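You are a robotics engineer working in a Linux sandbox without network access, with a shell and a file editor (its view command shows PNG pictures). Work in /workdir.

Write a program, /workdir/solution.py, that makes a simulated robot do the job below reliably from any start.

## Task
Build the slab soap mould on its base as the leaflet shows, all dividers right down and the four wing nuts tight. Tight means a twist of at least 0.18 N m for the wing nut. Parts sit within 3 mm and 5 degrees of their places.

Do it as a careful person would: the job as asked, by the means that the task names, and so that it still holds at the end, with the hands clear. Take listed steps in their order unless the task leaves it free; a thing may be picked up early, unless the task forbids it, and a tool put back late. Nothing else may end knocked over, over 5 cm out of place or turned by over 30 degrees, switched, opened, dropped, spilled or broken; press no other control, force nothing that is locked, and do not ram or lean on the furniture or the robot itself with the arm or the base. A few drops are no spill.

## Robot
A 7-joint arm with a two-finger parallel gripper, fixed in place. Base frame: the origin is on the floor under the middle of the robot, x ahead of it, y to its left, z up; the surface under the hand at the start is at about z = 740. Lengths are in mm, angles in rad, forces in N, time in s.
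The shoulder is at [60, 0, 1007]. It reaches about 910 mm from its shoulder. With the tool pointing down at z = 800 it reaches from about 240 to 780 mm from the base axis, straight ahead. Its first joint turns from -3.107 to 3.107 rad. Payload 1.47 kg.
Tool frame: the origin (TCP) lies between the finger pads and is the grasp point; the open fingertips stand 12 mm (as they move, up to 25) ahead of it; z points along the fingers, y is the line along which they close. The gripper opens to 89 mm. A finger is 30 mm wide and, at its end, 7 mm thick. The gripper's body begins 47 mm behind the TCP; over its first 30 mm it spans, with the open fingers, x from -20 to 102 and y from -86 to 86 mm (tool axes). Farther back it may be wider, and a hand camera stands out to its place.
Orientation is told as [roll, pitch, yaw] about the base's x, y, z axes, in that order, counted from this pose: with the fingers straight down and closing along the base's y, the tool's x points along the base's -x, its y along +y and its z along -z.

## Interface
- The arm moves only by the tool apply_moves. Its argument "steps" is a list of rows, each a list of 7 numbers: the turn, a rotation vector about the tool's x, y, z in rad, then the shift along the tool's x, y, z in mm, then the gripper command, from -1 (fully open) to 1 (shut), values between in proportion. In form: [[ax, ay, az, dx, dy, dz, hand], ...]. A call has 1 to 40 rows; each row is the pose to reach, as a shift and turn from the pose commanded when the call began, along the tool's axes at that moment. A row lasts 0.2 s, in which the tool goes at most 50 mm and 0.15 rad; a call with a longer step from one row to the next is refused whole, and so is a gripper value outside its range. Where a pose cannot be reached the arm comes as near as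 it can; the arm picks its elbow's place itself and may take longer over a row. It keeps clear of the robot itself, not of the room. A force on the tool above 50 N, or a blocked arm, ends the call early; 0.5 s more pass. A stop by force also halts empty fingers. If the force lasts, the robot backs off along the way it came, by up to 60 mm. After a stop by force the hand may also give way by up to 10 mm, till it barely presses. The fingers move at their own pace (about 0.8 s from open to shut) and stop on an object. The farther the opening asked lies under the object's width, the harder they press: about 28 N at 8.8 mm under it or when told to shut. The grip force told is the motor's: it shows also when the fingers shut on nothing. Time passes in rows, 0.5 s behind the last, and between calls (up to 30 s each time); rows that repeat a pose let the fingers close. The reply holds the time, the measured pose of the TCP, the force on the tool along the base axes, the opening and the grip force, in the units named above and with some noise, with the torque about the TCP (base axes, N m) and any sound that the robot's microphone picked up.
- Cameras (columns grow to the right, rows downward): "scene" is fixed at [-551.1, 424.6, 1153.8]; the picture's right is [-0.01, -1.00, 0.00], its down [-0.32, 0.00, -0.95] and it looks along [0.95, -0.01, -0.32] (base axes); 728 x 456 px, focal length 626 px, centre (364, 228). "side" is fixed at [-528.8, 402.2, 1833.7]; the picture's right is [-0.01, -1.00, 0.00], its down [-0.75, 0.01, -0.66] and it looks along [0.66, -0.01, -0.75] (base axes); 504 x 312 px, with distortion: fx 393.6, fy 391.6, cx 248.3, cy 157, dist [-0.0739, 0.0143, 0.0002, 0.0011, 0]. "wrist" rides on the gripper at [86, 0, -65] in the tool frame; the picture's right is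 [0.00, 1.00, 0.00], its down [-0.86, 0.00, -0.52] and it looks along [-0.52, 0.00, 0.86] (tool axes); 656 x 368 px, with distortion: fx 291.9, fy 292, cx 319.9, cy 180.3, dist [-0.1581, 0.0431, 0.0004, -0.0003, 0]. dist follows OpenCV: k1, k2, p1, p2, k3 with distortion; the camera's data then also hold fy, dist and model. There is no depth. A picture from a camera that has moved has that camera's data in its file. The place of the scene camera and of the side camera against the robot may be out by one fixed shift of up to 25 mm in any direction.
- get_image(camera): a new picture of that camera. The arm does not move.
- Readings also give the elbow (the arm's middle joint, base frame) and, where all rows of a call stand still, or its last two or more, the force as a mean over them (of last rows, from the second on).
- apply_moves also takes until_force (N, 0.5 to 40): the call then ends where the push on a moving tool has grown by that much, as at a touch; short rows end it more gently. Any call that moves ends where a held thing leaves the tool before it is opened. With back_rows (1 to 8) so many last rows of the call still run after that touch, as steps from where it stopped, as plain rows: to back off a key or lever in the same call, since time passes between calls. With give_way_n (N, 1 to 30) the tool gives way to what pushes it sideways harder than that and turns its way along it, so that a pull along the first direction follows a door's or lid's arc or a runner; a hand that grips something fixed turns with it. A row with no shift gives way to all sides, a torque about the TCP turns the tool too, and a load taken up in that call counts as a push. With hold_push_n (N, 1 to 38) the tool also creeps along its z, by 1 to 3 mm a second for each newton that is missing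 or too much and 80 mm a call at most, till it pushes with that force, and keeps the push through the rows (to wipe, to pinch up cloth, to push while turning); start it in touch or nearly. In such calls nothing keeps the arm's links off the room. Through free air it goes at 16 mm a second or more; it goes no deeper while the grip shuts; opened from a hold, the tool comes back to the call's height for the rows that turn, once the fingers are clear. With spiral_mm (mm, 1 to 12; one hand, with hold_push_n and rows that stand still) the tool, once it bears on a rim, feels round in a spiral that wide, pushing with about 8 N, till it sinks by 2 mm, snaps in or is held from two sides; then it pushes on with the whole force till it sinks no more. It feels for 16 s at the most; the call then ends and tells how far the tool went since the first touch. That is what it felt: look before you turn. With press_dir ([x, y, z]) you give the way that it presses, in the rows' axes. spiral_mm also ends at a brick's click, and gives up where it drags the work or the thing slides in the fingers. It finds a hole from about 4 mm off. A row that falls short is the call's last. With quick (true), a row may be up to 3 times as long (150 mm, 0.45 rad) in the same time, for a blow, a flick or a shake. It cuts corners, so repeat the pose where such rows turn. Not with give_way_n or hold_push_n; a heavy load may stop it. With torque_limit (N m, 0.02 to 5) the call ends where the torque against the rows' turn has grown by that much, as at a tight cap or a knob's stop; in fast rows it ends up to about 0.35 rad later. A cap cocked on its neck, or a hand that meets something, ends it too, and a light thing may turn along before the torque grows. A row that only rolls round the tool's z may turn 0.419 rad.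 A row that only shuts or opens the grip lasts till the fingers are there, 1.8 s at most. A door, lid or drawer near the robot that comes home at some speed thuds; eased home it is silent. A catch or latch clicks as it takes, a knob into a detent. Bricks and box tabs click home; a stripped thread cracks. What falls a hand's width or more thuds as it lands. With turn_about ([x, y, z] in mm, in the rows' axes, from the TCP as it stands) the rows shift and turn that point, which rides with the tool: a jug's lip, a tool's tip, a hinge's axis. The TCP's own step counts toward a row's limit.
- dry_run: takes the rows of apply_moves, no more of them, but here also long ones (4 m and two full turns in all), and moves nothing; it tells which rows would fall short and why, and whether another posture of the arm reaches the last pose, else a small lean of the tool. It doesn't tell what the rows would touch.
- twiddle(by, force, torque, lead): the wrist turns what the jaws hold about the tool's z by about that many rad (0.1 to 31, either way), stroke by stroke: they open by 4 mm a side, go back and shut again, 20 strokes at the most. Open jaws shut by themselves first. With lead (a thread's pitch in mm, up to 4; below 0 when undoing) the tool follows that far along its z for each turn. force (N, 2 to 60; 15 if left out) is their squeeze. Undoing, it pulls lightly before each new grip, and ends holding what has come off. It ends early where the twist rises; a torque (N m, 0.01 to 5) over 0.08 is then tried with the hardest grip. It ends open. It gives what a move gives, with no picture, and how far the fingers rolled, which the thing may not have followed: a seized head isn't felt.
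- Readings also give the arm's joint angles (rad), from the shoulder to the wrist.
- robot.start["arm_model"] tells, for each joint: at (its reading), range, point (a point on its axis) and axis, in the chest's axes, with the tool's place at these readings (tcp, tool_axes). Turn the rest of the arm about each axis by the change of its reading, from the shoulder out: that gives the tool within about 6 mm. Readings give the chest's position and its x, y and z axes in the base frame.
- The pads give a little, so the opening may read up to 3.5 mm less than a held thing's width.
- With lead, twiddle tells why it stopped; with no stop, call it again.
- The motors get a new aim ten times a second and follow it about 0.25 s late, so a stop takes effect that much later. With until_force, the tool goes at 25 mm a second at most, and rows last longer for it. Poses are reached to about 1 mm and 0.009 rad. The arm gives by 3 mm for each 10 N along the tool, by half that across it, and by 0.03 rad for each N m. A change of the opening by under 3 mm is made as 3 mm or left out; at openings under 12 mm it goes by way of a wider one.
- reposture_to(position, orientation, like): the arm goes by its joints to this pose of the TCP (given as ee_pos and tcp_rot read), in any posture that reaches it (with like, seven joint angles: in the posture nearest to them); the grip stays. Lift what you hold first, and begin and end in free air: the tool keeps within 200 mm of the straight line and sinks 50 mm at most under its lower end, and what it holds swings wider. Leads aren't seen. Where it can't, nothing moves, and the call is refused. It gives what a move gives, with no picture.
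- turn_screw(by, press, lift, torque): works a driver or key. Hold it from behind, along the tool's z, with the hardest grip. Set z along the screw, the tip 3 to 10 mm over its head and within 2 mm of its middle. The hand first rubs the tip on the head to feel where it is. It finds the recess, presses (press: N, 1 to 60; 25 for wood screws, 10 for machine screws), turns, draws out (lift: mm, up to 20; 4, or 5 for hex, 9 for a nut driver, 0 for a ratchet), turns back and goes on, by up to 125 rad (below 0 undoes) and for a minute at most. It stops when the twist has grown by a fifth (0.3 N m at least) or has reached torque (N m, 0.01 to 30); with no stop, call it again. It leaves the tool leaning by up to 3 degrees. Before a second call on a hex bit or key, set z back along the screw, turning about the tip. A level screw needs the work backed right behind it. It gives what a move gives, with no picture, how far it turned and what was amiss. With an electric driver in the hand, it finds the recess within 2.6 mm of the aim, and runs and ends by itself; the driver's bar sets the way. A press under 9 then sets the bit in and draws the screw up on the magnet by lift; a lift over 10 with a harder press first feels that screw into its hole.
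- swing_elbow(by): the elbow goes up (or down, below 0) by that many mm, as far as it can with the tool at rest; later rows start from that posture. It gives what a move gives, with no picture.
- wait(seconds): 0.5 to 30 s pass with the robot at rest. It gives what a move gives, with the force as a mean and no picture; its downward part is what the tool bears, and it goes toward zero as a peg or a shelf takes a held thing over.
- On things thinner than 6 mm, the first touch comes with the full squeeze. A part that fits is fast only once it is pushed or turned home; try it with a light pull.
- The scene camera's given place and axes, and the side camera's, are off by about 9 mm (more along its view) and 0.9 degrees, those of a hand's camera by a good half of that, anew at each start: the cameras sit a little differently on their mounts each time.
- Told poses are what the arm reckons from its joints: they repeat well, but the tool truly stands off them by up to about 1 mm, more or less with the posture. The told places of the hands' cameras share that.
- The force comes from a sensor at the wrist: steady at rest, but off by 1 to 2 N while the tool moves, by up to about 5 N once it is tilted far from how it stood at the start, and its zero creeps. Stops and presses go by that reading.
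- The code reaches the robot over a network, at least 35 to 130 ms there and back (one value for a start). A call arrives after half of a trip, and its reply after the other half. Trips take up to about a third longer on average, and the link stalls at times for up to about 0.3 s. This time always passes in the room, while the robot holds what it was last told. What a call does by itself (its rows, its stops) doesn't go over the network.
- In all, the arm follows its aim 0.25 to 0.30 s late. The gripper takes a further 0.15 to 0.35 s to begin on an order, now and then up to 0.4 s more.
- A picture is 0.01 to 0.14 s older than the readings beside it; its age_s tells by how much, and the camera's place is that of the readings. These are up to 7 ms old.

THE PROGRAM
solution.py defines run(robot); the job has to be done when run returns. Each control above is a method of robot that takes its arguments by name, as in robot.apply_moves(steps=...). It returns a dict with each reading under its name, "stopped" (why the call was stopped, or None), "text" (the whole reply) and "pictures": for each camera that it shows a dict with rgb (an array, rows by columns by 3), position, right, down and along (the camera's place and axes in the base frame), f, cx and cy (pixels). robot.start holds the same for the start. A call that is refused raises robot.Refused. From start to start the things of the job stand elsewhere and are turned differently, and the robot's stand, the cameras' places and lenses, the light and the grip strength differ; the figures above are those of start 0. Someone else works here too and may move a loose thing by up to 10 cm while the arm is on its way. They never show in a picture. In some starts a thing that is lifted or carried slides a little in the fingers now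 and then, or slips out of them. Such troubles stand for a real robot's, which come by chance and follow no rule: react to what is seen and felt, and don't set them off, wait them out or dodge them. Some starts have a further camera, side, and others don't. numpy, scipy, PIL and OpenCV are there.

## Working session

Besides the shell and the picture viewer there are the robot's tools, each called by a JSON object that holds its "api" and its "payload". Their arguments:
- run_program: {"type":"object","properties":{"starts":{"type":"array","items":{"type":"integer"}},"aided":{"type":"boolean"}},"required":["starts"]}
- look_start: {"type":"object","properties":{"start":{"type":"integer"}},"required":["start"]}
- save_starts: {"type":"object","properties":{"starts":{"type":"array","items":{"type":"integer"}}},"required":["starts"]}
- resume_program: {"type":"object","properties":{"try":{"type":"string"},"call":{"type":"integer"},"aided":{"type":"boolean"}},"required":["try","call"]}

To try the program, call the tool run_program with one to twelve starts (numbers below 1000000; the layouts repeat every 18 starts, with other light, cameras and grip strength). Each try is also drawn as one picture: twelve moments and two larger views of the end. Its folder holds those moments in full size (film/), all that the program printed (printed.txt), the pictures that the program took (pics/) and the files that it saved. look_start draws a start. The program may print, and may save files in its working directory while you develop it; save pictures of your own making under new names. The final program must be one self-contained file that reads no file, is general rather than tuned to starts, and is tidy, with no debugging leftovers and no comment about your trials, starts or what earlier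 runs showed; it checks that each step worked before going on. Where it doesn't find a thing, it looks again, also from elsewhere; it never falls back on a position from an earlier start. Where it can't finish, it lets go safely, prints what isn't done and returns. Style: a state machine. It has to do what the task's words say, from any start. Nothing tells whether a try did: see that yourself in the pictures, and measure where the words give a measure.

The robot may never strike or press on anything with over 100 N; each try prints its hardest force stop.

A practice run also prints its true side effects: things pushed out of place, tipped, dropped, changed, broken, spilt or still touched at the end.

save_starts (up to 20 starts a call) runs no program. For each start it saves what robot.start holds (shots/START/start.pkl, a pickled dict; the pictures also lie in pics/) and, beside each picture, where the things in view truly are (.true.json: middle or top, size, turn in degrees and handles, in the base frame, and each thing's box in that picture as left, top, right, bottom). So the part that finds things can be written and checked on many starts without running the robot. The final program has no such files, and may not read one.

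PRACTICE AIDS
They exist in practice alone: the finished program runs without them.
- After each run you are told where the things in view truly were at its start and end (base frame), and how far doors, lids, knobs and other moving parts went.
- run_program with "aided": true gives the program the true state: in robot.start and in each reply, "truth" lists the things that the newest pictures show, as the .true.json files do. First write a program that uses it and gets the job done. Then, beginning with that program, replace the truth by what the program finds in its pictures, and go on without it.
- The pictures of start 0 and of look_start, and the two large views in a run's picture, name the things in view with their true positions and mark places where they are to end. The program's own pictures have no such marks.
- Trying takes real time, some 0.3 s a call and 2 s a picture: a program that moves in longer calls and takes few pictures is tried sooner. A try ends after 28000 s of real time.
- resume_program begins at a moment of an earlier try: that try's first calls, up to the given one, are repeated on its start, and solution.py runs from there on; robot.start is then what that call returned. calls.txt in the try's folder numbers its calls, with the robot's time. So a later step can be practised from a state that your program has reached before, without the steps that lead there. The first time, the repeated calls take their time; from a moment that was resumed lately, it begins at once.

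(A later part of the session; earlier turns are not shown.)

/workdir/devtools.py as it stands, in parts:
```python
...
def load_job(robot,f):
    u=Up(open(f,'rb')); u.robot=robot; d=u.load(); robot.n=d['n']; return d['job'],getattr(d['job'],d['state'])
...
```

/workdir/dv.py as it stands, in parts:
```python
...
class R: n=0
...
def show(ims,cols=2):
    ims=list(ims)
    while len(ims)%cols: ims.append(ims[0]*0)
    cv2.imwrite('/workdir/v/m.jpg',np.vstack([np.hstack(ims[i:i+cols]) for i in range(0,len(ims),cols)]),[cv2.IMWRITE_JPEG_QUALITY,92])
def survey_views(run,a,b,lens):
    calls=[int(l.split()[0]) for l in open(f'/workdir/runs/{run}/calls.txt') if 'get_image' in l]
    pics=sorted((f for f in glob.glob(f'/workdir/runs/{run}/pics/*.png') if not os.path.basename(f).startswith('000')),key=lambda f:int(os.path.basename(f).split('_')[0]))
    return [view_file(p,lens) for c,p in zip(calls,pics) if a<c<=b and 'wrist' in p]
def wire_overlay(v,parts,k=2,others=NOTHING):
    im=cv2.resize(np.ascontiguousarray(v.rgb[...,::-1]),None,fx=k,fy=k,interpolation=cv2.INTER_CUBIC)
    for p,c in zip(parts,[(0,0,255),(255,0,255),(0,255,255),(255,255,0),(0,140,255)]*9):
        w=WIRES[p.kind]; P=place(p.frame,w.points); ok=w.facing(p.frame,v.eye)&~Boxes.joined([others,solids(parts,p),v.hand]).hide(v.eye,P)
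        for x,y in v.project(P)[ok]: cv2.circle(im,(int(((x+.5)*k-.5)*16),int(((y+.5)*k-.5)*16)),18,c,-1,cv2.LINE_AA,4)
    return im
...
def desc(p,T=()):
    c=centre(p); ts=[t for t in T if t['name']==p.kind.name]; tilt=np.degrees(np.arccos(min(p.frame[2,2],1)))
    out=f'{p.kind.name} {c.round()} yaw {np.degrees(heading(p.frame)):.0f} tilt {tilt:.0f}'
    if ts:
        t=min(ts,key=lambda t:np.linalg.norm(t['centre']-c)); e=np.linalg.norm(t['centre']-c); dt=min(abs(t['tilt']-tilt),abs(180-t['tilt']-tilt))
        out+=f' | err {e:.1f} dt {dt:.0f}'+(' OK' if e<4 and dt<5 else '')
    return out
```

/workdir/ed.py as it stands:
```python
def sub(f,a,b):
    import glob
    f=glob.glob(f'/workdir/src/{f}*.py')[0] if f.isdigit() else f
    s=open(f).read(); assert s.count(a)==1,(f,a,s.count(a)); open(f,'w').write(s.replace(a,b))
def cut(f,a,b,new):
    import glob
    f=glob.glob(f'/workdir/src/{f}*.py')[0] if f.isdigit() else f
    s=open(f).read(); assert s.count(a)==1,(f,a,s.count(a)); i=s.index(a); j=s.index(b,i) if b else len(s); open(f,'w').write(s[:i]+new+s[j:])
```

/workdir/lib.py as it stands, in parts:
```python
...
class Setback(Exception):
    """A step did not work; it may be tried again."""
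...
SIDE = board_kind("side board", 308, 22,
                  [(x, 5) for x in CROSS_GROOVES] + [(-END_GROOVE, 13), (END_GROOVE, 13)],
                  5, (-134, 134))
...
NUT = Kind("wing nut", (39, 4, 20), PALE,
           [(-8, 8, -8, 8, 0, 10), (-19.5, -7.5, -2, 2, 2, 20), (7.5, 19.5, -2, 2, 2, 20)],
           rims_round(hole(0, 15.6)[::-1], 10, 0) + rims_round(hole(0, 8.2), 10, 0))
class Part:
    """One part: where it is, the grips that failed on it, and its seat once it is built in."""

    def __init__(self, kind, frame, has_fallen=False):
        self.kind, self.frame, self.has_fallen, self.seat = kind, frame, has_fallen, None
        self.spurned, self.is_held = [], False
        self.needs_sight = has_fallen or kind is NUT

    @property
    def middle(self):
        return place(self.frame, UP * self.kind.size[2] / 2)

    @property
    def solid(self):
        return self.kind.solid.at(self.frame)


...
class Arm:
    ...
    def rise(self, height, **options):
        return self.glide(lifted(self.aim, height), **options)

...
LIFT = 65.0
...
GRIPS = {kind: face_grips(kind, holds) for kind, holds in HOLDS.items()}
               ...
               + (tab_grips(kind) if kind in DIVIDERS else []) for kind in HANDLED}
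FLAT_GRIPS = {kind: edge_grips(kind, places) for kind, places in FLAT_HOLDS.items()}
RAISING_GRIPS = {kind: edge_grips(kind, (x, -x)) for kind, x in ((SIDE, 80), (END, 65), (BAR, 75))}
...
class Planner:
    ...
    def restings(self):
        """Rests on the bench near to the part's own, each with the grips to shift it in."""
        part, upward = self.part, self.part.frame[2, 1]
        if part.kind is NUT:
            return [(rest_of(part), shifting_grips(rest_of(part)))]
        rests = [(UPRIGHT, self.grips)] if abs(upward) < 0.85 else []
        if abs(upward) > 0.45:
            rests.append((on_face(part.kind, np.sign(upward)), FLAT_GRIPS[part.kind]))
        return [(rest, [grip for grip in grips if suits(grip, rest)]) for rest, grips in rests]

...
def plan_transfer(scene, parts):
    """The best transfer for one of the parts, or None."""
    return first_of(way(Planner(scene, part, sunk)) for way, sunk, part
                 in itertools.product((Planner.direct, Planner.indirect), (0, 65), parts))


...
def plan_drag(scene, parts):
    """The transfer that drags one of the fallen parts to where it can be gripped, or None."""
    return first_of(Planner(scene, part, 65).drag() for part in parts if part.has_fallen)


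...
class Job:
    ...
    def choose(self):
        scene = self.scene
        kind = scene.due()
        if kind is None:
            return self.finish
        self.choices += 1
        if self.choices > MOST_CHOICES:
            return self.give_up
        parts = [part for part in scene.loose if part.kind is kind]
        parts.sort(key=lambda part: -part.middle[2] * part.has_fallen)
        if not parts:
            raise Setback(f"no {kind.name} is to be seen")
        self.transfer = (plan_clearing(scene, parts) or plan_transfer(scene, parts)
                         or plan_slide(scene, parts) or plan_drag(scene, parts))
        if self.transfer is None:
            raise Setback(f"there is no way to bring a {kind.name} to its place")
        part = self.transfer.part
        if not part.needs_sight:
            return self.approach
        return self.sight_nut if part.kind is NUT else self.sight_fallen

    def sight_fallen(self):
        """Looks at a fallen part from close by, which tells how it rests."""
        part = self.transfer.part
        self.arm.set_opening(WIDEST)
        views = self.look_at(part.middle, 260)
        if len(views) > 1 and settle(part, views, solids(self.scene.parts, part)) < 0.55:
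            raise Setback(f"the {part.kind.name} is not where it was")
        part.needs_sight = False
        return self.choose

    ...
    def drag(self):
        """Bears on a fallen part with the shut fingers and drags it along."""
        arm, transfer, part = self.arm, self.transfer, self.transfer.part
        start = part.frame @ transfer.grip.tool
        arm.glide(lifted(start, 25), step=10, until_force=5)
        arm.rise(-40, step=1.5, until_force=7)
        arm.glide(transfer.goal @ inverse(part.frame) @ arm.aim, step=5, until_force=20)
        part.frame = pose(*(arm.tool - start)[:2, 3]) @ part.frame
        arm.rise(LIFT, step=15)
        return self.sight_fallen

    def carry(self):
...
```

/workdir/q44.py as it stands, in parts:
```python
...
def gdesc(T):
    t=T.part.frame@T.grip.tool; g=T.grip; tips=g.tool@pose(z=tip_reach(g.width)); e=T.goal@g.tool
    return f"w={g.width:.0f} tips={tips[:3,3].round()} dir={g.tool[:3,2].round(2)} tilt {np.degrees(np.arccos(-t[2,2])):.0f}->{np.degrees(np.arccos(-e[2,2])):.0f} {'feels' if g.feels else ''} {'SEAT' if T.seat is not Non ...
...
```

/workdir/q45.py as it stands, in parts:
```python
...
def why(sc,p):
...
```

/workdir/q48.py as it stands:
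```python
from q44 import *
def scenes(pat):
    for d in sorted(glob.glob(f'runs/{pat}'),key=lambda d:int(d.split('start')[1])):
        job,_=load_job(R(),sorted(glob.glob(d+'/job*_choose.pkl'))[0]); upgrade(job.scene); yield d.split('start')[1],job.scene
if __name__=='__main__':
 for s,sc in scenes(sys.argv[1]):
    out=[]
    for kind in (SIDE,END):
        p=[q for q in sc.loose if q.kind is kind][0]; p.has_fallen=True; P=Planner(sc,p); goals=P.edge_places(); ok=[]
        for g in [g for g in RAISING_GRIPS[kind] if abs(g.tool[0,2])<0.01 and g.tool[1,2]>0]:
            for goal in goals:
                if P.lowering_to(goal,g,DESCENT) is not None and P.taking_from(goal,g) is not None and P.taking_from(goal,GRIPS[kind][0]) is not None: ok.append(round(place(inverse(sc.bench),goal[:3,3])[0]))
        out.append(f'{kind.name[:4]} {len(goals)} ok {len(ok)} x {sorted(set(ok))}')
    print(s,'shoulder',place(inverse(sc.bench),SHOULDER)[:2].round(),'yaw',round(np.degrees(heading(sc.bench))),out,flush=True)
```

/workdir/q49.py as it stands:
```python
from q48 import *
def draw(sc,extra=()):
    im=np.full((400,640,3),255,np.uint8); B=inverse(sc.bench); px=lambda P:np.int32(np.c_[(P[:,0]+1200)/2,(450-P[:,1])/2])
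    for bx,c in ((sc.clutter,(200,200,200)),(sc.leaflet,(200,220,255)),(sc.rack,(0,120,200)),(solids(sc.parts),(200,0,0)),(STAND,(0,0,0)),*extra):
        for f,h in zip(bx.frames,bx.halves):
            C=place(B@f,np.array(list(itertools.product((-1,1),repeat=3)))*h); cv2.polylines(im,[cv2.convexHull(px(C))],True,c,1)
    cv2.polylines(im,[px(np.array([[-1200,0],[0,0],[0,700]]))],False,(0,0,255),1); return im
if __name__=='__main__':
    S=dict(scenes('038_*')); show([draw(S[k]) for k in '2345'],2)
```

{"api": "run_program", "payload": {"starts": [0,2,4,6,7,9], "aided": true}}

```text
start 0: the program ran to its end; ended at 1735 s after 1017 calls; force stops 0; side effects: none; picture: runs/039_start0/film.png
truly, at the start (base frame, mm): mould base middle [361.0, 449.0, 791.0], turned -33.0 degrees; side board middle [170.0, 551.0, 765.0], turned -136.0 degrees; end board middle [138.0, 655.0, 765.0], turned -137.0 degrees; clamp bar middle [183.0, 356.0, 747.0], turned -139.0 degrees; side board middle [129.0, 591.0, 765.0], turned -137.0 degrees; end board middle [110.0, 711.0, 765.0], turned -123.0 degrees; clamp bar middle [366.0, 175.0, 747.0], turned 46.0 degrees; long divider middle [609.0, 194.0, 779.0], turned 42.0 degrees; long divider middle [631.0, 170.0, 779.0], turned 42.0 degrees; cross divider middle [523.0, 289.0, 779.0], turned 42.0 degrees; cross divider middle [545.0, 265.0, 779.0], turned 42.0 degrees; cross divider middle [566.0, 241.0, 779.0], turned 42.0 degrees; cross divider middle [588.0, 217.0, 779.0], turned 42.0 degrees; wing nut middle [378.0, 73.0, 748.0], turned 5.0 degrees; wing nut middle [472.0, 20.0, 748.0], turned -73.0 degrees; wing nut middle [500.0, 82.0, 750.0], turned 37.0 degrees
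truly, at the end (base frame, mm): mould base middle [361.0, 449.0, 791.0], turned -33.0 degrees; side board middle [311.0, 374.0, 787.0], turned -33.0 degrees; end board middle [266.0, 512.0, 787.0], turned -123.0 degrees; clamp bar middle [472.0, 376.0, 819.0], turned -33.0 degrees; side board middle [410.0, 525.0, 787.0], turned 147.0 degrees; end board middle [457.0, 387.0, 787.0], turned 57.0 degrees; clamp bar middle [249.0, 523.0, 819.0], turned 147.0 degrees; long divider middle [346.0, 427.0, 795.0], turned -33.0 degrees; long divider middle [376.0, 472.0, 795.0], turned -33.0 degrees; cross divider middle [380.0, 438.0, 795.0], turned 57.0 degrees; cross divider middle [416.0, 414.0, 795.0], turned 57.0 degrees; cross divider middle [343.0, 462.0, 795.0], turned 57.0 degrees; cross divider middle [306.0, 487.0, 795.0], turned -123.0 degrees; wing nut middle [378.0, 73.0, 748.0], turned 5.0 degrees; wing nut middle [472.0, 20.0, 748.0], turned -73.0 degrees; wing nut middle [500.0, 82.0, 750.0], turned 37.0 degrees

start 2: the program ran to its end; ended at 1220 s after 699 calls; force stops 0; side effects: none; picture: runs/039_start2/film.png
truly, at the start (base frame, mm): mould base middle [389.0, 355.0, 791.0], turned -44.0 degrees; side board middle [324.0, 566.0, 765.0], turned -137.0 degrees; end board middle [161.0, 576.0, 765.0], turned -137.0 degrees; clamp bar middle [193.0, 303.0, 747.0], turned 55.0 degrees; side board middle [222.0, 541.0, 765.0], turned -133.0 degrees; end board middle [103.0, 594.0, 765.0], turned -135.0 degrees; clamp bar middle [385.0, 134.0, 747.0], turned 41.0 degrees; long divider middle [650.0, 129.0, 779.0], turned 38.0 degrees; long divider middle [669.0, 104.0, 779.0], turned 38.0 degrees; cross divider middle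 [571.0, 230.0, 779.0], turned 38.0 degrees; cross divider middle [590.0, 205.0, 779.0], turned 38.0 degrees; cross divider middle [610.0, 180.0, 779.0], turned 38.0 degrees; cross divider middle [630.0, 155.0, 779.0], turned 38.0 degrees; wing nut middle [462.0, 7.0, 750.0], turned 41.0 degrees; wing nut middle [511.0, -39.0, 748.0], turned -129.0 degrees; wing nut middle [515.0, 68.0, 750.0], turned 40.0 degrees
truly, at the end (base frame, mm): mould base middle [389.0, 355.0, 791.0], turned -44.0 degrees; side board middle [327.0, 290.0, 787.0], turned -44.0 degrees; end board middle [306.0, 434.0, 787.0], turned -134.0 degrees; clamp bar middle [486.0, 263.0, 819.0], turned 136.0 degrees; side board middle [451.0, 420.0, 787.0], turned 136.0 degrees; end board middle [471.0, 276.0, 787.0], turned 46.0 degrees; clamp bar middle [291.0, 447.0, 819.0], turned 136.0 degrees; long divider middle [408.0, 375.0, 795.0], turned -44.0 degrees; long divider middle [370.0, 336.0, 795.0], turned -44.0 degrees; cross divider middle [373.0, 371.0, 795.0], turned 46.0 degrees; cross divider middle [405.0, 340.0, 795.0], turned -134.0 degrees; cross divider middle [436.0, 309.0, 795.0], turned 46.0 degrees; cross divider middle [342.0, 401.0, 795.0], turned 46.0 degrees; wing nut middle [462.0, 7.0, 750.0], turned 41.0 degrees; wing nut middle [511.0, -39.0, 748.0], turned -129.0 degrees; wing nut middle [515.0, 68.0, 750.0], turned 40.0 degrees

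start 4: the program ran to its end; ended at 1478 s after 823 calls; force stops 0; side effects: none; picture: runs/039_start4/film.png
truly, at the start (base frame, mm): mould base middle [413.0, 459.0, 791.0], turned -45.0 degrees; side board middle [281.0, 594.0, 765.0], turned -135.0 degrees; end board middle [142.0, 628.0, 765.0], turned -136.0 degrees; clamp bar middle [284.0, 366.0, 747.0], turned 42.0 degrees; side board middle [231.0, 629.0, 765.0], turned -131.0 degrees; end board middle [175.0, 731.0, 765.0], turned -127.0 degrees; clamp bar middle [449.0, 202.0, 747.0], turned 45.0 degrees; long divider middle [723.0, 296.0, 779.0], turned 53.0 degrees; long divider middle [749.0, 276.0, 779.0], turned 53.0 degrees; cross divider middle [621.0, 373.0, 779.0], turned 53.0 degrees; cross divider middle [647.0, 354.0, 779.0], turned 53.0 degrees; cross divider middle [672.0, 334.0, 779.0], turned 53.0 degrees; cross divider middle [698.0, 315.0, 779.0], turned 53.0 degrees; wing nut middle [603.0, 171.0, 750.0], turned 60.0 degrees; wing nut middle [598.0, 38.0, 750.0], turned 48.0 degrees; wing nut middle [613.0, 100.0, 750.0], turned 47.0 degrees
truly, at the end (base frame, mm): mould base middle [430.0, 476.0, 791.0], turned -45.0 degrees; side board middle [366.0, 413.0, 787.0], turned -45.0 degrees; end board middle [510.0, 395.0, 787.0], turned 45.0 degrees; clamp bar middle [336.0, 571.0, 819.0], turned 135.0 degrees; side board middle [493.0, 539.0, 787.0], turned 135.0 degrees; end board middle [349.0, 557.0, 787.0], turned -135.0 degrees; clamp bar middle [524.0, 381.0, 819.0], turned 135.0 degrees; long divider middle [411.0, 457.0, 795.0], turned 135.0 degrees; long divider middle [449.0, 495.0, 795.0], turned 135.0 degrees; cross divider middle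 [383.0, 523.0, 795.0], turned -135.0 degrees; cross divider middle [414.0, 492.0, 795.0], turned 45.0 degrees; cross divider middle [476.0, 429.0, 795.0], turned -135.0 degrees; cross divider middle [446.0, 460.0, 795.0], turned -135.0 degrees; wing nut middle [604.0, 168.0, 750.0], turned 51.0 degrees; wing nut middle [598.0, 38.0, 750.0], turned 48.0 degrees; wing nut middle [613.0, 100.0, 750.0], turned 47.0 degrees

start 6: the program ran to its end; ended at 1404 s after 807 calls; force stops 0; side effects: none; picture: runs/039_start6/film.png
truly, at the start (base frame, mm): mould base middle [456.0, 496.0, 791.0], turned -42.0 degrees; side board middle [270.0, 604.0, 765.0], turned -136.0 degrees; end board middle [188.0, 678.0, 765.0], turned -134.0 degrees; clamp bar middle [269.0, 404.0, 747.0], turned 51.0 degrees; side board middle [225.0, 624.0, 765.0], turned -133.0 degrees; end board middle [89.0, 644.0, 765.0], turned -142.0 degrees; clamp bar middle [454.0, 223.0, 747.0], turned 38.0 degrees; long divider middle [725.0, 226.0, 779.0], turned 56.0 degrees; long divider middle [752.0, 208.0, 779.0], turned 56.0 degrees; cross divider middle [619.0, 298.0, 779.0], turned 56.0 degrees; cross divider middle [646.0, 280.0, 779.0], turned 56.0 degrees; cross divider middle [672.0, 262.0, 779.0], turned 56.0 degrees; cross divider middle [699.0, 244.0, 779.0], turned 56.0 degrees; wing nut middle [522.0, 84.0, 748.0], turned -144.0 degrees; wing nut middle [624.0, 63.0, 750.0], turned 35.0 degrees; wing nut middle [589.0, 170.0, 750.0], turned 54.0 degrees
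truly, at the end (base frame, mm): mould base middle [447.0, 485.0, 791.0], turned -42.0 degrees; side board middle [387.0, 418.0, 787.0], turned -42.0 degrees; end board middle [532.0, 409.0, 787.0], turned 48.0 degrees; clamp bar middle [348.0, 574.0, 819.0], turned 138.0 degrees; side board middle [507.0, 551.0, 787.0], turned 138.0 degrees; end board middle [362.0, 561.0, 787.0], turned -132.0 degrees; clamp bar middle [546.0, 395.0, 819.0], turned 138.0 degrees; long divider middle [465.0, 504.0, 795.0], turned 138.0 degrees; long divider middle [429.0, 464.0, 795.0], turned 138.0 degrees; cross divider middle [496.0, 440.0, 795.0], turned -132.0 degrees; cross divider middle [431.0, 499.0, 795.0], turned -132.0 degrees; cross divider middle [398.0, 529.0, 795.0], turned 48.0 degrees; cross divider middle [463.0, 470.0, 795.0], turned -132.0 degrees; wing nut middle [522.0, 84.0, 748.0], turned -144.0 degrees; wing nut middle [624.0, 63.0, 750.0], turned 35.0 degrees; wing nut middle [589.0, 170.0, 750.0], turned 54.0 degrees

start 7: the program ran to its end; ended at 1282 s after 747 calls; force stops 0; side effects: none; picture: runs/039_start7/film.png
truly, at the start (base frame, mm): mould base middle [361.0, 523.0, 791.0], turned -35.0 degrees; side board middle [177.0, 636.0, 765.0], turned -135.0 degrees; end board middle [60.0, 684.0, 765.0], turned -138.0 degrees; clamp bar middle [187.0, 436.0, 747.0], turned 37.0 degrees; side board middle [83.0, 634.0, 765.0], turned -133.0 degrees; end board middle [27.0, 722.0, 765.0], turned -127.0 degrees; clamp bar middle [353.0, 264.0, 747.0], turned 37.0 degrees; long divider middle [625.0, 263.0, 779.0], turned 47.0 degrees; long divider middle [648.0, 241.0, 779.0], turned 47.0 degrees; cross divider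 middle [531.0, 351.0, 779.0], turned 47.0 degrees; cross divider middle [555.0, 329.0, 779.0], turned 47.0 degrees; cross divider middle [578.0, 307.0, 779.0], turned 47.0 degrees; cross divider middle [601.0, 285.0, 779.0], turned 47.0 degrees; wing nut middle [426.0, 128.0, 750.0], turned 0.0 degrees; wing nut middle [471.0, 69.0, 748.0], turned -38.0 degrees; wing nut middle [498.0, 188.0, 750.0], turned 66.0 degrees
truly, at the end (base frame, mm): mould base middle [361.0, 523.0, 791.0], turned -35.0 degrees; side board middle [310.0, 450.0, 787.0], turned -35.0 degrees; end board middle [455.0, 458.0, 787.0], turned 55.0 degrees; clamp bar middle [251.0, 600.0, 819.0], turned 146.0 degrees; side board middle [413.0, 597.0, 787.0], turned 145.0 degrees; end board middle [267.0, 588.0, 787.0], turned -125.0 degrees; clamp bar middle [471.0, 447.0, 819.0], turned 145.0 degrees; long divider middle [377.0, 546.0, 795.0], turned 146.0 degrees; long divider middle [346.0, 501.0, 795.0], turned 146.0 degrees; cross divider middle [307.0, 560.0, 795.0], turned -125.0 degrees; cross divider middle [416.0, 486.0, 795.0], turned -125.0 degrees; cross divider middle [380.0, 511.0, 795.0], turned -124.0 degrees; cross divider middle [344.0, 536.0, 795.0], turned -125.0 degrees; wing nut middle [426.0, 128.0, 750.0], turned 0.0 degrees; wing nut middle [471.0, 69.0, 748.0], turned -38.0 degrees; wing nut middle [498.0, 188.0, 750.0], turned 66.0 degrees

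start 9: the program ran to its end; ended at 989 s after 568 calls; force stops 0; side effects: none; picture: runs/039_start9/film.png
truly, at the start (base frame, mm): mould base middle [395.0, 406.0, 791.0], turned -42.0 degrees; side board middle [242.0, 528.0, 765.0], turned -137.0 degrees; end board middle [155.0, 604.0, 765.0], turned -140.0 degrees; clamp bar middle [221.0, 313.0, 747.0], turned -135.0 degrees; side board middle [225.0, 598.0, 765.0], turned -133.0 degrees; end board middle [125.0, 685.0, 765.0], turned -135.0 degrees; clamp bar middle [360.0, 104.0, 747.0], turned 45.0 degrees; long divider middle [659.0, 175.0, 779.0], turned 23.0 degrees; long divider middle [671.0, 145.0, 779.0], turned 23.0 degrees; cross divider middle [608.0, 292.0, 779.0], turned 23.0 degrees; cross divider middle [620.0, 263.0, 779.0], turned 23.0 degrees; cross divider middle [633.0, 234.0, 779.0], turned 23.0 degrees; cross divider middle [646.0, 204.0, 779.0], turned 23.0 degrees; wing nut middle [469.0, 1.0, 750.0], turned 18.0 degrees; wing nut middle [511.0, -47.0, 750.0], turned 6.0 degrees; wing nut middle [424.0, 147.0, 748.0], turned -94.0 degrees
truly, at the end (base frame, mm): mould base middle [395.0, 406.0, 791.0], turned -42.0 degrees; side board middle [336.0, 339.0, 787.0], turned -42.0 degrees; end board middle [155.0, 604.0, 765.0], turned -140.0 degrees; clamp bar middle [221.0, 313.0, 747.0], turned -135.0 degrees; side board middle [297.0, 555.0, 765.0], turned -132.0 degrees; end board middle [125.0, 685.0, 765.0], turned -135.0 degrees; clamp bar middle [360.0, 104.0, 747.0], turned 45.0 degrees; long divider middle [659.0, 175.0, 779.0], turned 23.0 degrees; long divider middle [671.0, 145.0, 779.0], turned 23.0 degrees; cross divider middle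 [608.0, 292.0, 779.0], turned 23.0 degrees; cross divider middle [620.0, 263.0, 779.0], turned 23.0 degrees; cross divider middle [633.0, 234.0, 779.0], turned 23.0 degrees; cross divider middle [646.0, 204.0, 779.0], turned 23.0 degrees; wing nut middle [469.0, 1.0, 750.0], turned 18.0 degrees; wing nut middle [511.0, -47.0, 750.0], turned 6.0 degrees; wing nut middle [424.0, 147.0, 748.0], turned -94.0 degrees
```

```bash
cd /workdir; python3 sg.py 039 '*' 140 | awk '{k=$0; sub(/^\[[0-9]+ /,"",k)} k!=p1&&k!=p2&&k!=p3{print} {p3=p2;p2=p1;p1=k}'
```

```text
##### 039_start0
[150 carry] DROP end board row 2 of 84 at [136. 697. 831.] from [110. 711. 740.]
[157 survey] FOUND [] {}
[268 carry] DROP long divider row 9 of 69 at [572. 240. 904.] from [630. 169. 746.]
[274 survey] FOUND ['long divider tilt 24', 'cross divider tilt 7'] {'wing': -1}
[316 choose] PLAN w=26 tips=[ -0. -11. 47.] dir=[ 0. 0.72 -0.7 ] tilt 22->46 SEAT
[435 carry] DROP cross divider row 2 of 30 at [511. 305. 844.] from [523. 288. 746.]
[442 survey] FOUND ['cross divider tilt 75', 'cross divider tilt 4'] {}
[490 choose] PLAN w=0 tips=[-1. -6. 24.] dir=[ 0.14 0.96 -0.26] tilt 0->0 aside [-233. 310. 14.]
[508 choose] PLAN w=0 tips=[-1. -6. 24.] dir=[ 0.14 0.95 -0.26] tilt 0->0 aside [-233. 310. 13.]
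[516 sight_fallen] Setback in sight_fallen: the cross divider is not where it was
[516 sight_fallen] SEEN cross divider [496. 342. 758.] yaw 53 tilt 76 | err [-19. -0.7 0.2] tilt 74
[538 survey] FOUND ['cross divider tilt 75', 'cross divider tilt 5'] {}
[586 choose] PLAN w=0 tips=[ 1. 6. 24.] dir=[-0.14 -0.96 -0.26] tilt 0->0 aside [-243. 311. 14.]
[604 choose] PLAN w=0 tips=[ 1. 6. 24.] dir=[-0.14 -0.95 -0.27] tilt 0->0 aside [-243. 311. 13.]
[612 sight_fallen] Setback in sight_fallen: the cross divider is not where it was
[612 sight_fallen] SEEN cross divider [497. 342. 759.] yaw -127 tilt 75 | err [18.4 0.3 0.1] tilt 74
[633 survey] FOUND ['cross divider tilt 75', 'cross divider tilt 4'] {}
[681 choose] PLAN w=0 tips=[ 1. 6. 24.] dir=[-0.13 -0.95 -0.27] tilt 0->0 aside [-245. 322. 13.]
[706 sight_fallen] Setback in sight_fallen: the cross divider is not where it was
[706 sight_fallen] SEEN cross divider [505. 352. 757.] yaw -127 tilt 75 | err [29.3 -0.1 0.2] tilt 74
[727 survey] FOUND ['cross divider tilt 75', 'cross divider tilt 5'] {'wing': -1}
[775 choose] PLAN w=30 tips=[ 0. 11. 47.] dir=[-0. -0.72 -0.7 ] tilt 30->46 SEAT
[793 choose] PLAN w=30 tips=[ 0. 11. 47.] dir=[-0. -0.72 -0.7 ] tilt 29->46 SEAT
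[935 carry] DROP clamp bar row 7 of 110 at [183. 355. 889.] from [182. 356. 740.]
[942 survey] FOUND [] {}
[1017 choose] END choose
##### 039_start2
[88 carry] DROP side board row 18 of 36 at [351. 483. 896.] from [222. 542. 740.]
[95 survey] FOUND ['side board tilt 0'] {}
[144 choose] PLAN w=22 tips=[30. 0. 12.] dir=[ 0. 0. -1.] tilt 0->0 SEAT
[272 carry] DROP long divider row 1 of 79 at [651. 129. 861.] from [651. 129. 746.]
[279 survey] FOUND [] {}
[400 carry] DROP cross divider row 10 of 87 at [571. 233. 922.] from [572. 230. 746.]
[406 survey] FOUND ['cross divider tilt 0'] {}
[615 carry] DROP clamp bar row 27 of 73 at [390. 213. 885.] from [386. 134. 740.]
[622 survey] FOUND [] {}
[699 choose] END choose
##### 039_start4
[96 carry] DROP side board row 20 of 37 at [383. 573. 895.] from [230. 630. 741.]
[103 survey] FOUND ['side board tilt 0'] {}
[154 choose] PLAN w=22 tips=[30. 0. 12.] dir=[ 0. 0. -1.] tilt 0->0 SEAT
[267 carry] DROP long divider row 1 of 64 at [723. 298. 863.] from [722. 297. 746.]
[274 survey] FOUND [] {}
[375 carry] DROP cross divider row 20 of 97 at [624. 359. 890.] from [646. 356. 746.]
[381 survey] FOUND ['cross divider tilt 9', 'cross divider tilt 94', 'cross divider tilt 8', 'cross divider tilt 8'] {}
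[426 choose] PLAN w=30 tips=[-0. -8. 49.] dir=[ 0. 0.43 -0.9 ] tilt 18->26 SEAT
[465 choose] PLAN w=4 tips=[ 0. 0. 26.] dir=[-0.34 0. -0.94] tilt 22->20 SEAT
[534 align] REFIT cross divider [429. 444. 879.] yaw 45 tilt 0 | err [ 0.4 -0.9 -3.3] tilt 0
[552 choose] PLAN w=46 tips=[50. 0. 22.] dir=[ 0. -1. -0.] tilt 9->0 aside [-183. 202. 2.]
[568 choose] PLAN w=46 tips=[50. 0. 22.] dir=[ 0. -1. -0.] tilt 10->0 aside [-183. 202. 2.]
[601 choose] PLAN w=30 tips=[ 0. 6. 47.] dir=[-0. -0.72 -0.7 ] tilt 45->46 SEAT
[667 choose] PLAN w=22 tips=[ 0. 0. 32.] dir=[ 0. 0. -1.] tilt 0->0 aside [-465. 171. 22.]
[693 carry] DROP clamp bar row 17 of 71 at [297. 418. 867.] from [284. 367. 740.]
[700 survey] FOUND ['clamp bar tilt 90'] {}
[748 choose] PLAN w=15 tips=[-75. -12. 8.] dir=[ 0.34 -0.94 -0. ] tilt 20->90 aside [-725. 15. 0.]
[802 choose] PLAN w=40 tips=[0. 0. 2.] dir=[ 0. 0. -1.] tilt 1->0 SEAT
[823 choose] END choose
##### 039_start6
[90 choose] PLAN w=22 tips=[ 0. 0. 32.] dir=[ 0. 0. -1.] tilt 0->0 aside [-455. 166. 22.]
[153 carry] DROP end board row 0 of 79 at [193. 675. 830.] from [187. 677. 740.]
[160 survey] FOUND [] {}
[295 carry] DROP long divider row 2 of 63 at [727. 227. 846.] from [724. 224. 746.]
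[302 survey] FOUND ['long divider tilt 9'] {}
[492 carry] DROP cross divider row 10 of 66 at [629. 318. 863.] from [672. 261. 746.]
[499 survey] FOUND ['cross divider tilt 108'] {}
[543 choose] PLAN w=46 tips=[-80. -0. 22.] dir=[ 0. 1. -0.] tilt 19->0 aside [-669. 114. 2.]
[561 choose] PLAN w=46 tips=[-80. -0. 22.] dir=[ 0. 1. -0.] tilt 20->0 aside [-669. 114. 2.]
[574 set_down] #575 app left the tool
[574 set_down] Setback in set_down: the cross divider has left the fingers
[579 survey] FOUND ['cross divider tilt 90'] {}
[629 choose] PLAN w=30 tips=[-0. -9. 46.] dir=[ 0. 0.82 -0.57] tilt 35->55 SEAT
[690 carry] DROP clamp bar row 19 of 128 at [463. 235. 919.] from [454. 222. 740.]
[696 survey] FOUND [] {}
[768 choose] PLAN w=22 tips=[ 0. 0. 32.] dir=[ 0. 0. -1.] tilt 0->0 aside [-457. 191. 22.]
[807 choose] END choose
##### 039_start7
[113 carry] DROP side board row 21 of 51 at [242. 631. 900.] from [ 83. 635. 740.]
[120 survey] FOUND ['side board tilt 84'] {}
[171 choose] PLAN w=50 tips=[80. 9. 25.] dir=[ 0. 1. -0.] tilt 9->90 aside [-650. 15. 0.]
[188 choose] PLAN w=50 tips=[80. 9. 25.] dir=[ 0. 1. -0.] tilt 8->90 aside [-650. 15. 0.]
[226 choose] PLAN w=22 tips=[ 0. 0. 12.] dir=[ 0. 0. -1.] tilt 0->0 SEAT
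[310 carry] DROP long divider row 1 of 46 at [629. 263. 842.] from [649. 241. 746.]
[317 survey] FOUND ['long divider tilt 0'] {}
[430 carry] DROP cross divider row 5 of 99 at [552. 331. 864.] from [556. 330. 746.]
[437 survey] FOUND ['cross divider tilt 0'] {}
[661 carry] DROP clamp bar row 3 of 80 at [188. 451. 824.] from [188. 437. 740.]
[668 survey] FOUND [] {}
[747 choose] END choose
##### 039_start9
[93 carry] DROP side board row 10 of 32 at [302. 560. 903.] from [225. 598. 740.]
[100 survey] FOUND [] {}
[149 choose] Setback in choose: there is no way to bring a side board to its place
[567 give_up] Not done: 1 x side board, 2 x end board, 2 x long divider, 4 x cross divider, 2 x clamp bar, 4 x wing nut
[567 give_up] END None
```

```bash
cd /workdir && cat > q51.py <<'E'
from q45 import *
from q49 import draw
job,_=load_job(R(),'runs/039_start9/job0149_choose.pkl'); sc=job.scene
p=[p for p in sc.loose if p.kind is SIDE][0]; print(desc(p)); why(sc,p)
p.has_fallen=True; why(sc,p); q44.sc=sc; tr=plan_transfer(sc,[p]) or plan_drag(sc,[p]); print(tr and gdesc(tr))
show([draw(sc)],1)
E
python3 q51.py; grep -A8 "^== 50[0-9] drag" runs/039_start0/log.txt | cut -c1-150 | sed 's/r=\[[^]]*\]//'
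```

```text
side board [297. 554. 765.] yaw -132 tilt 0
   near [(3, 'base'), (8, 'side board'), (50, 'clamp bar')] rack 80 leaflet 5 reach 603 bench [-615.  316.   25.]
   seat 124 up 124 clear 0 take 0 free 0 seat 0
   shift 124 up 124 clear 0 take 0 free 0 seat 0
   near [(3, 'base'), (8, 'side board'), (50, 'clamp bar')] rack 80 leaflet 5 reach 603 bench [-615.  316.   25.]
   seat 194 up 194 clear 41 take 38 free 38 seat 37
   shift 194 up 194 clear 41 take 38 free 38 seat 0
w=22 tips=[ 0.  0. 35.] dir=[ 0.  0. -1.] tilt 0->0  SEAT
```

View /workdir/v/m.jpg

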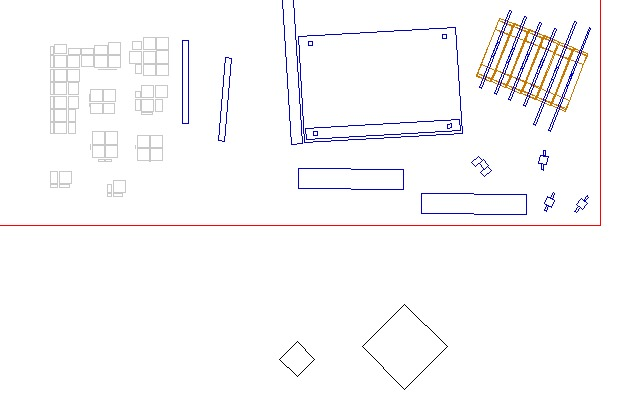

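```bash
cd /workdir && cat > e_.py <<'E'
from ed import *
cut('80','''        if self.transfer is None:
            raise Setback(f"there is no way''','''    def sight_fallen(self):''','''        if self.transfer:
            return self.sight if self.transfer.part.needs_sight else self.approach
        if all(part.is_astray for part in parts):
            raise Setback(f"there is no way to bring a {kind.name} to its place")
        for part in parts:
            part.is_astray = True
        return self.choose

    def sight(self):
        return self.sight_nut if self.transfer.part.kind is NUT else self.sight_fallen

''')
sub('80','''        if part.kind is NUT:
            return self.sight_nut
        return self.sight_fallen if part.has_fallen else self.choose
''','''        return self.sight if part.kind is NUT or part.has_fallen else self.choose
''')
sub('80','''        arm.rise(LIFT, step=15)
        return self.sight_fallen
''','''        arm.rise(LIFT, step=15)
        return self.sight
''')
sub('75','''FLAT_GRIPS = {''','''SPARE_GRIPS[NUT] = GRIPS[NUT]
FLAT_GRIPS = {''')
sub('30','''    """One part: where it is, the grips that failed on it, and its seat once it is built in."""
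''','''    """One part: where it is, the grips that failed on it, and its seat once it is built in.

    A part is astray if it has fallen, or stands where none of the usual grips reaches it.
    """
''')
E
python3 e_.py; sed -i 's/has_fallen/is_astray/g' src/*.py devtools.py q44.py q45.py q48.py; python3 build.py lib; grep -m2 -A4 "^== [0-9]* drag" runs/039_start0/log.txt | cut -c1-190 | sed 's/r=\[[^]]*\]//; s/q=.*//'; python3 - <<'E'
from dv import *
f=sorted(glob.glob('runs/039_start0/job*_drag.pkl'))[0]; n=int(f[-13:-9]); job,_=load_job(R(),f); p=job.transfer.part
V=survey_views('039_start0',490,508,job.arm.lens); show([wire_overlay(v,[p],k=1) for v in V[:2]],2)
E
```

```text
== 512 drag cross divider t=892 real=1038
#513 apply_ n=4 {'until_force': 5} t=894 (0.7) p=[492.6, 320.2, 814.8]  F=[-0.7, 0.0, 0.8] M=[-0.02, -0.11, 0.02] w=0.0 22.4 
#514 apply_ n=27 {'until_force': 7} t=899 (2.2) p=[493.5, 320.7, 788.4]  F=[-0.2, 0.3, 1.2] M=[-0.02, -0.09, 0.01] w=0.0 22.7 
#515 apply_ n=5 {'until_force': 20} t=901 (1.0) p=[510.8, 328.6, 788.7]  F=[-0.5, -0.1, 0.5] M=[0.01, -0.08, 0.01] w=0.0 22.6 
#516 apply_ n=5  t=902 (0.5) p=[511.4, 328.2, 854.0]  F=[-0.5, 0.0, 0.4] M=[-0.01, -0.08, 0.01] w=0.0 22.8 
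--
== 608 drag cross divider t=1052 real=1226
#609 apply_ n=4 {'until_force': 5} t=1055 (0.6) p=[493.8, 320.6, 815.1]  F=[-0.6, 0.0, 0.7] M=[-0.01, -0.09, 0.03] w=0.0 20.3 
#610 apply_ n=27 {'until_force': 7} t=1060 (2.0) p=[494.5, 321.2, 788.0]  F=[-0.2, 0.0, 1.1] M=[0.03, -0.1, 0.01] w=0.0 20.3 
#611 apply_ n=4 {'until_force': 20} t=1062 (0.8) p=[505.5, 337.0, 787.7]  F=[-0.3, -0.5, 0.6] M=[0.06, -0.06, 0.02] w=0.0 20.4 
#612 apply_ n=5  t=1063 (0.5) p=[504.8, 336.9, 852.9]  F=[-0.5, -0.1, 0.7] M=[0.0, -0.06, 0.02] w=0.0 20.0 
```

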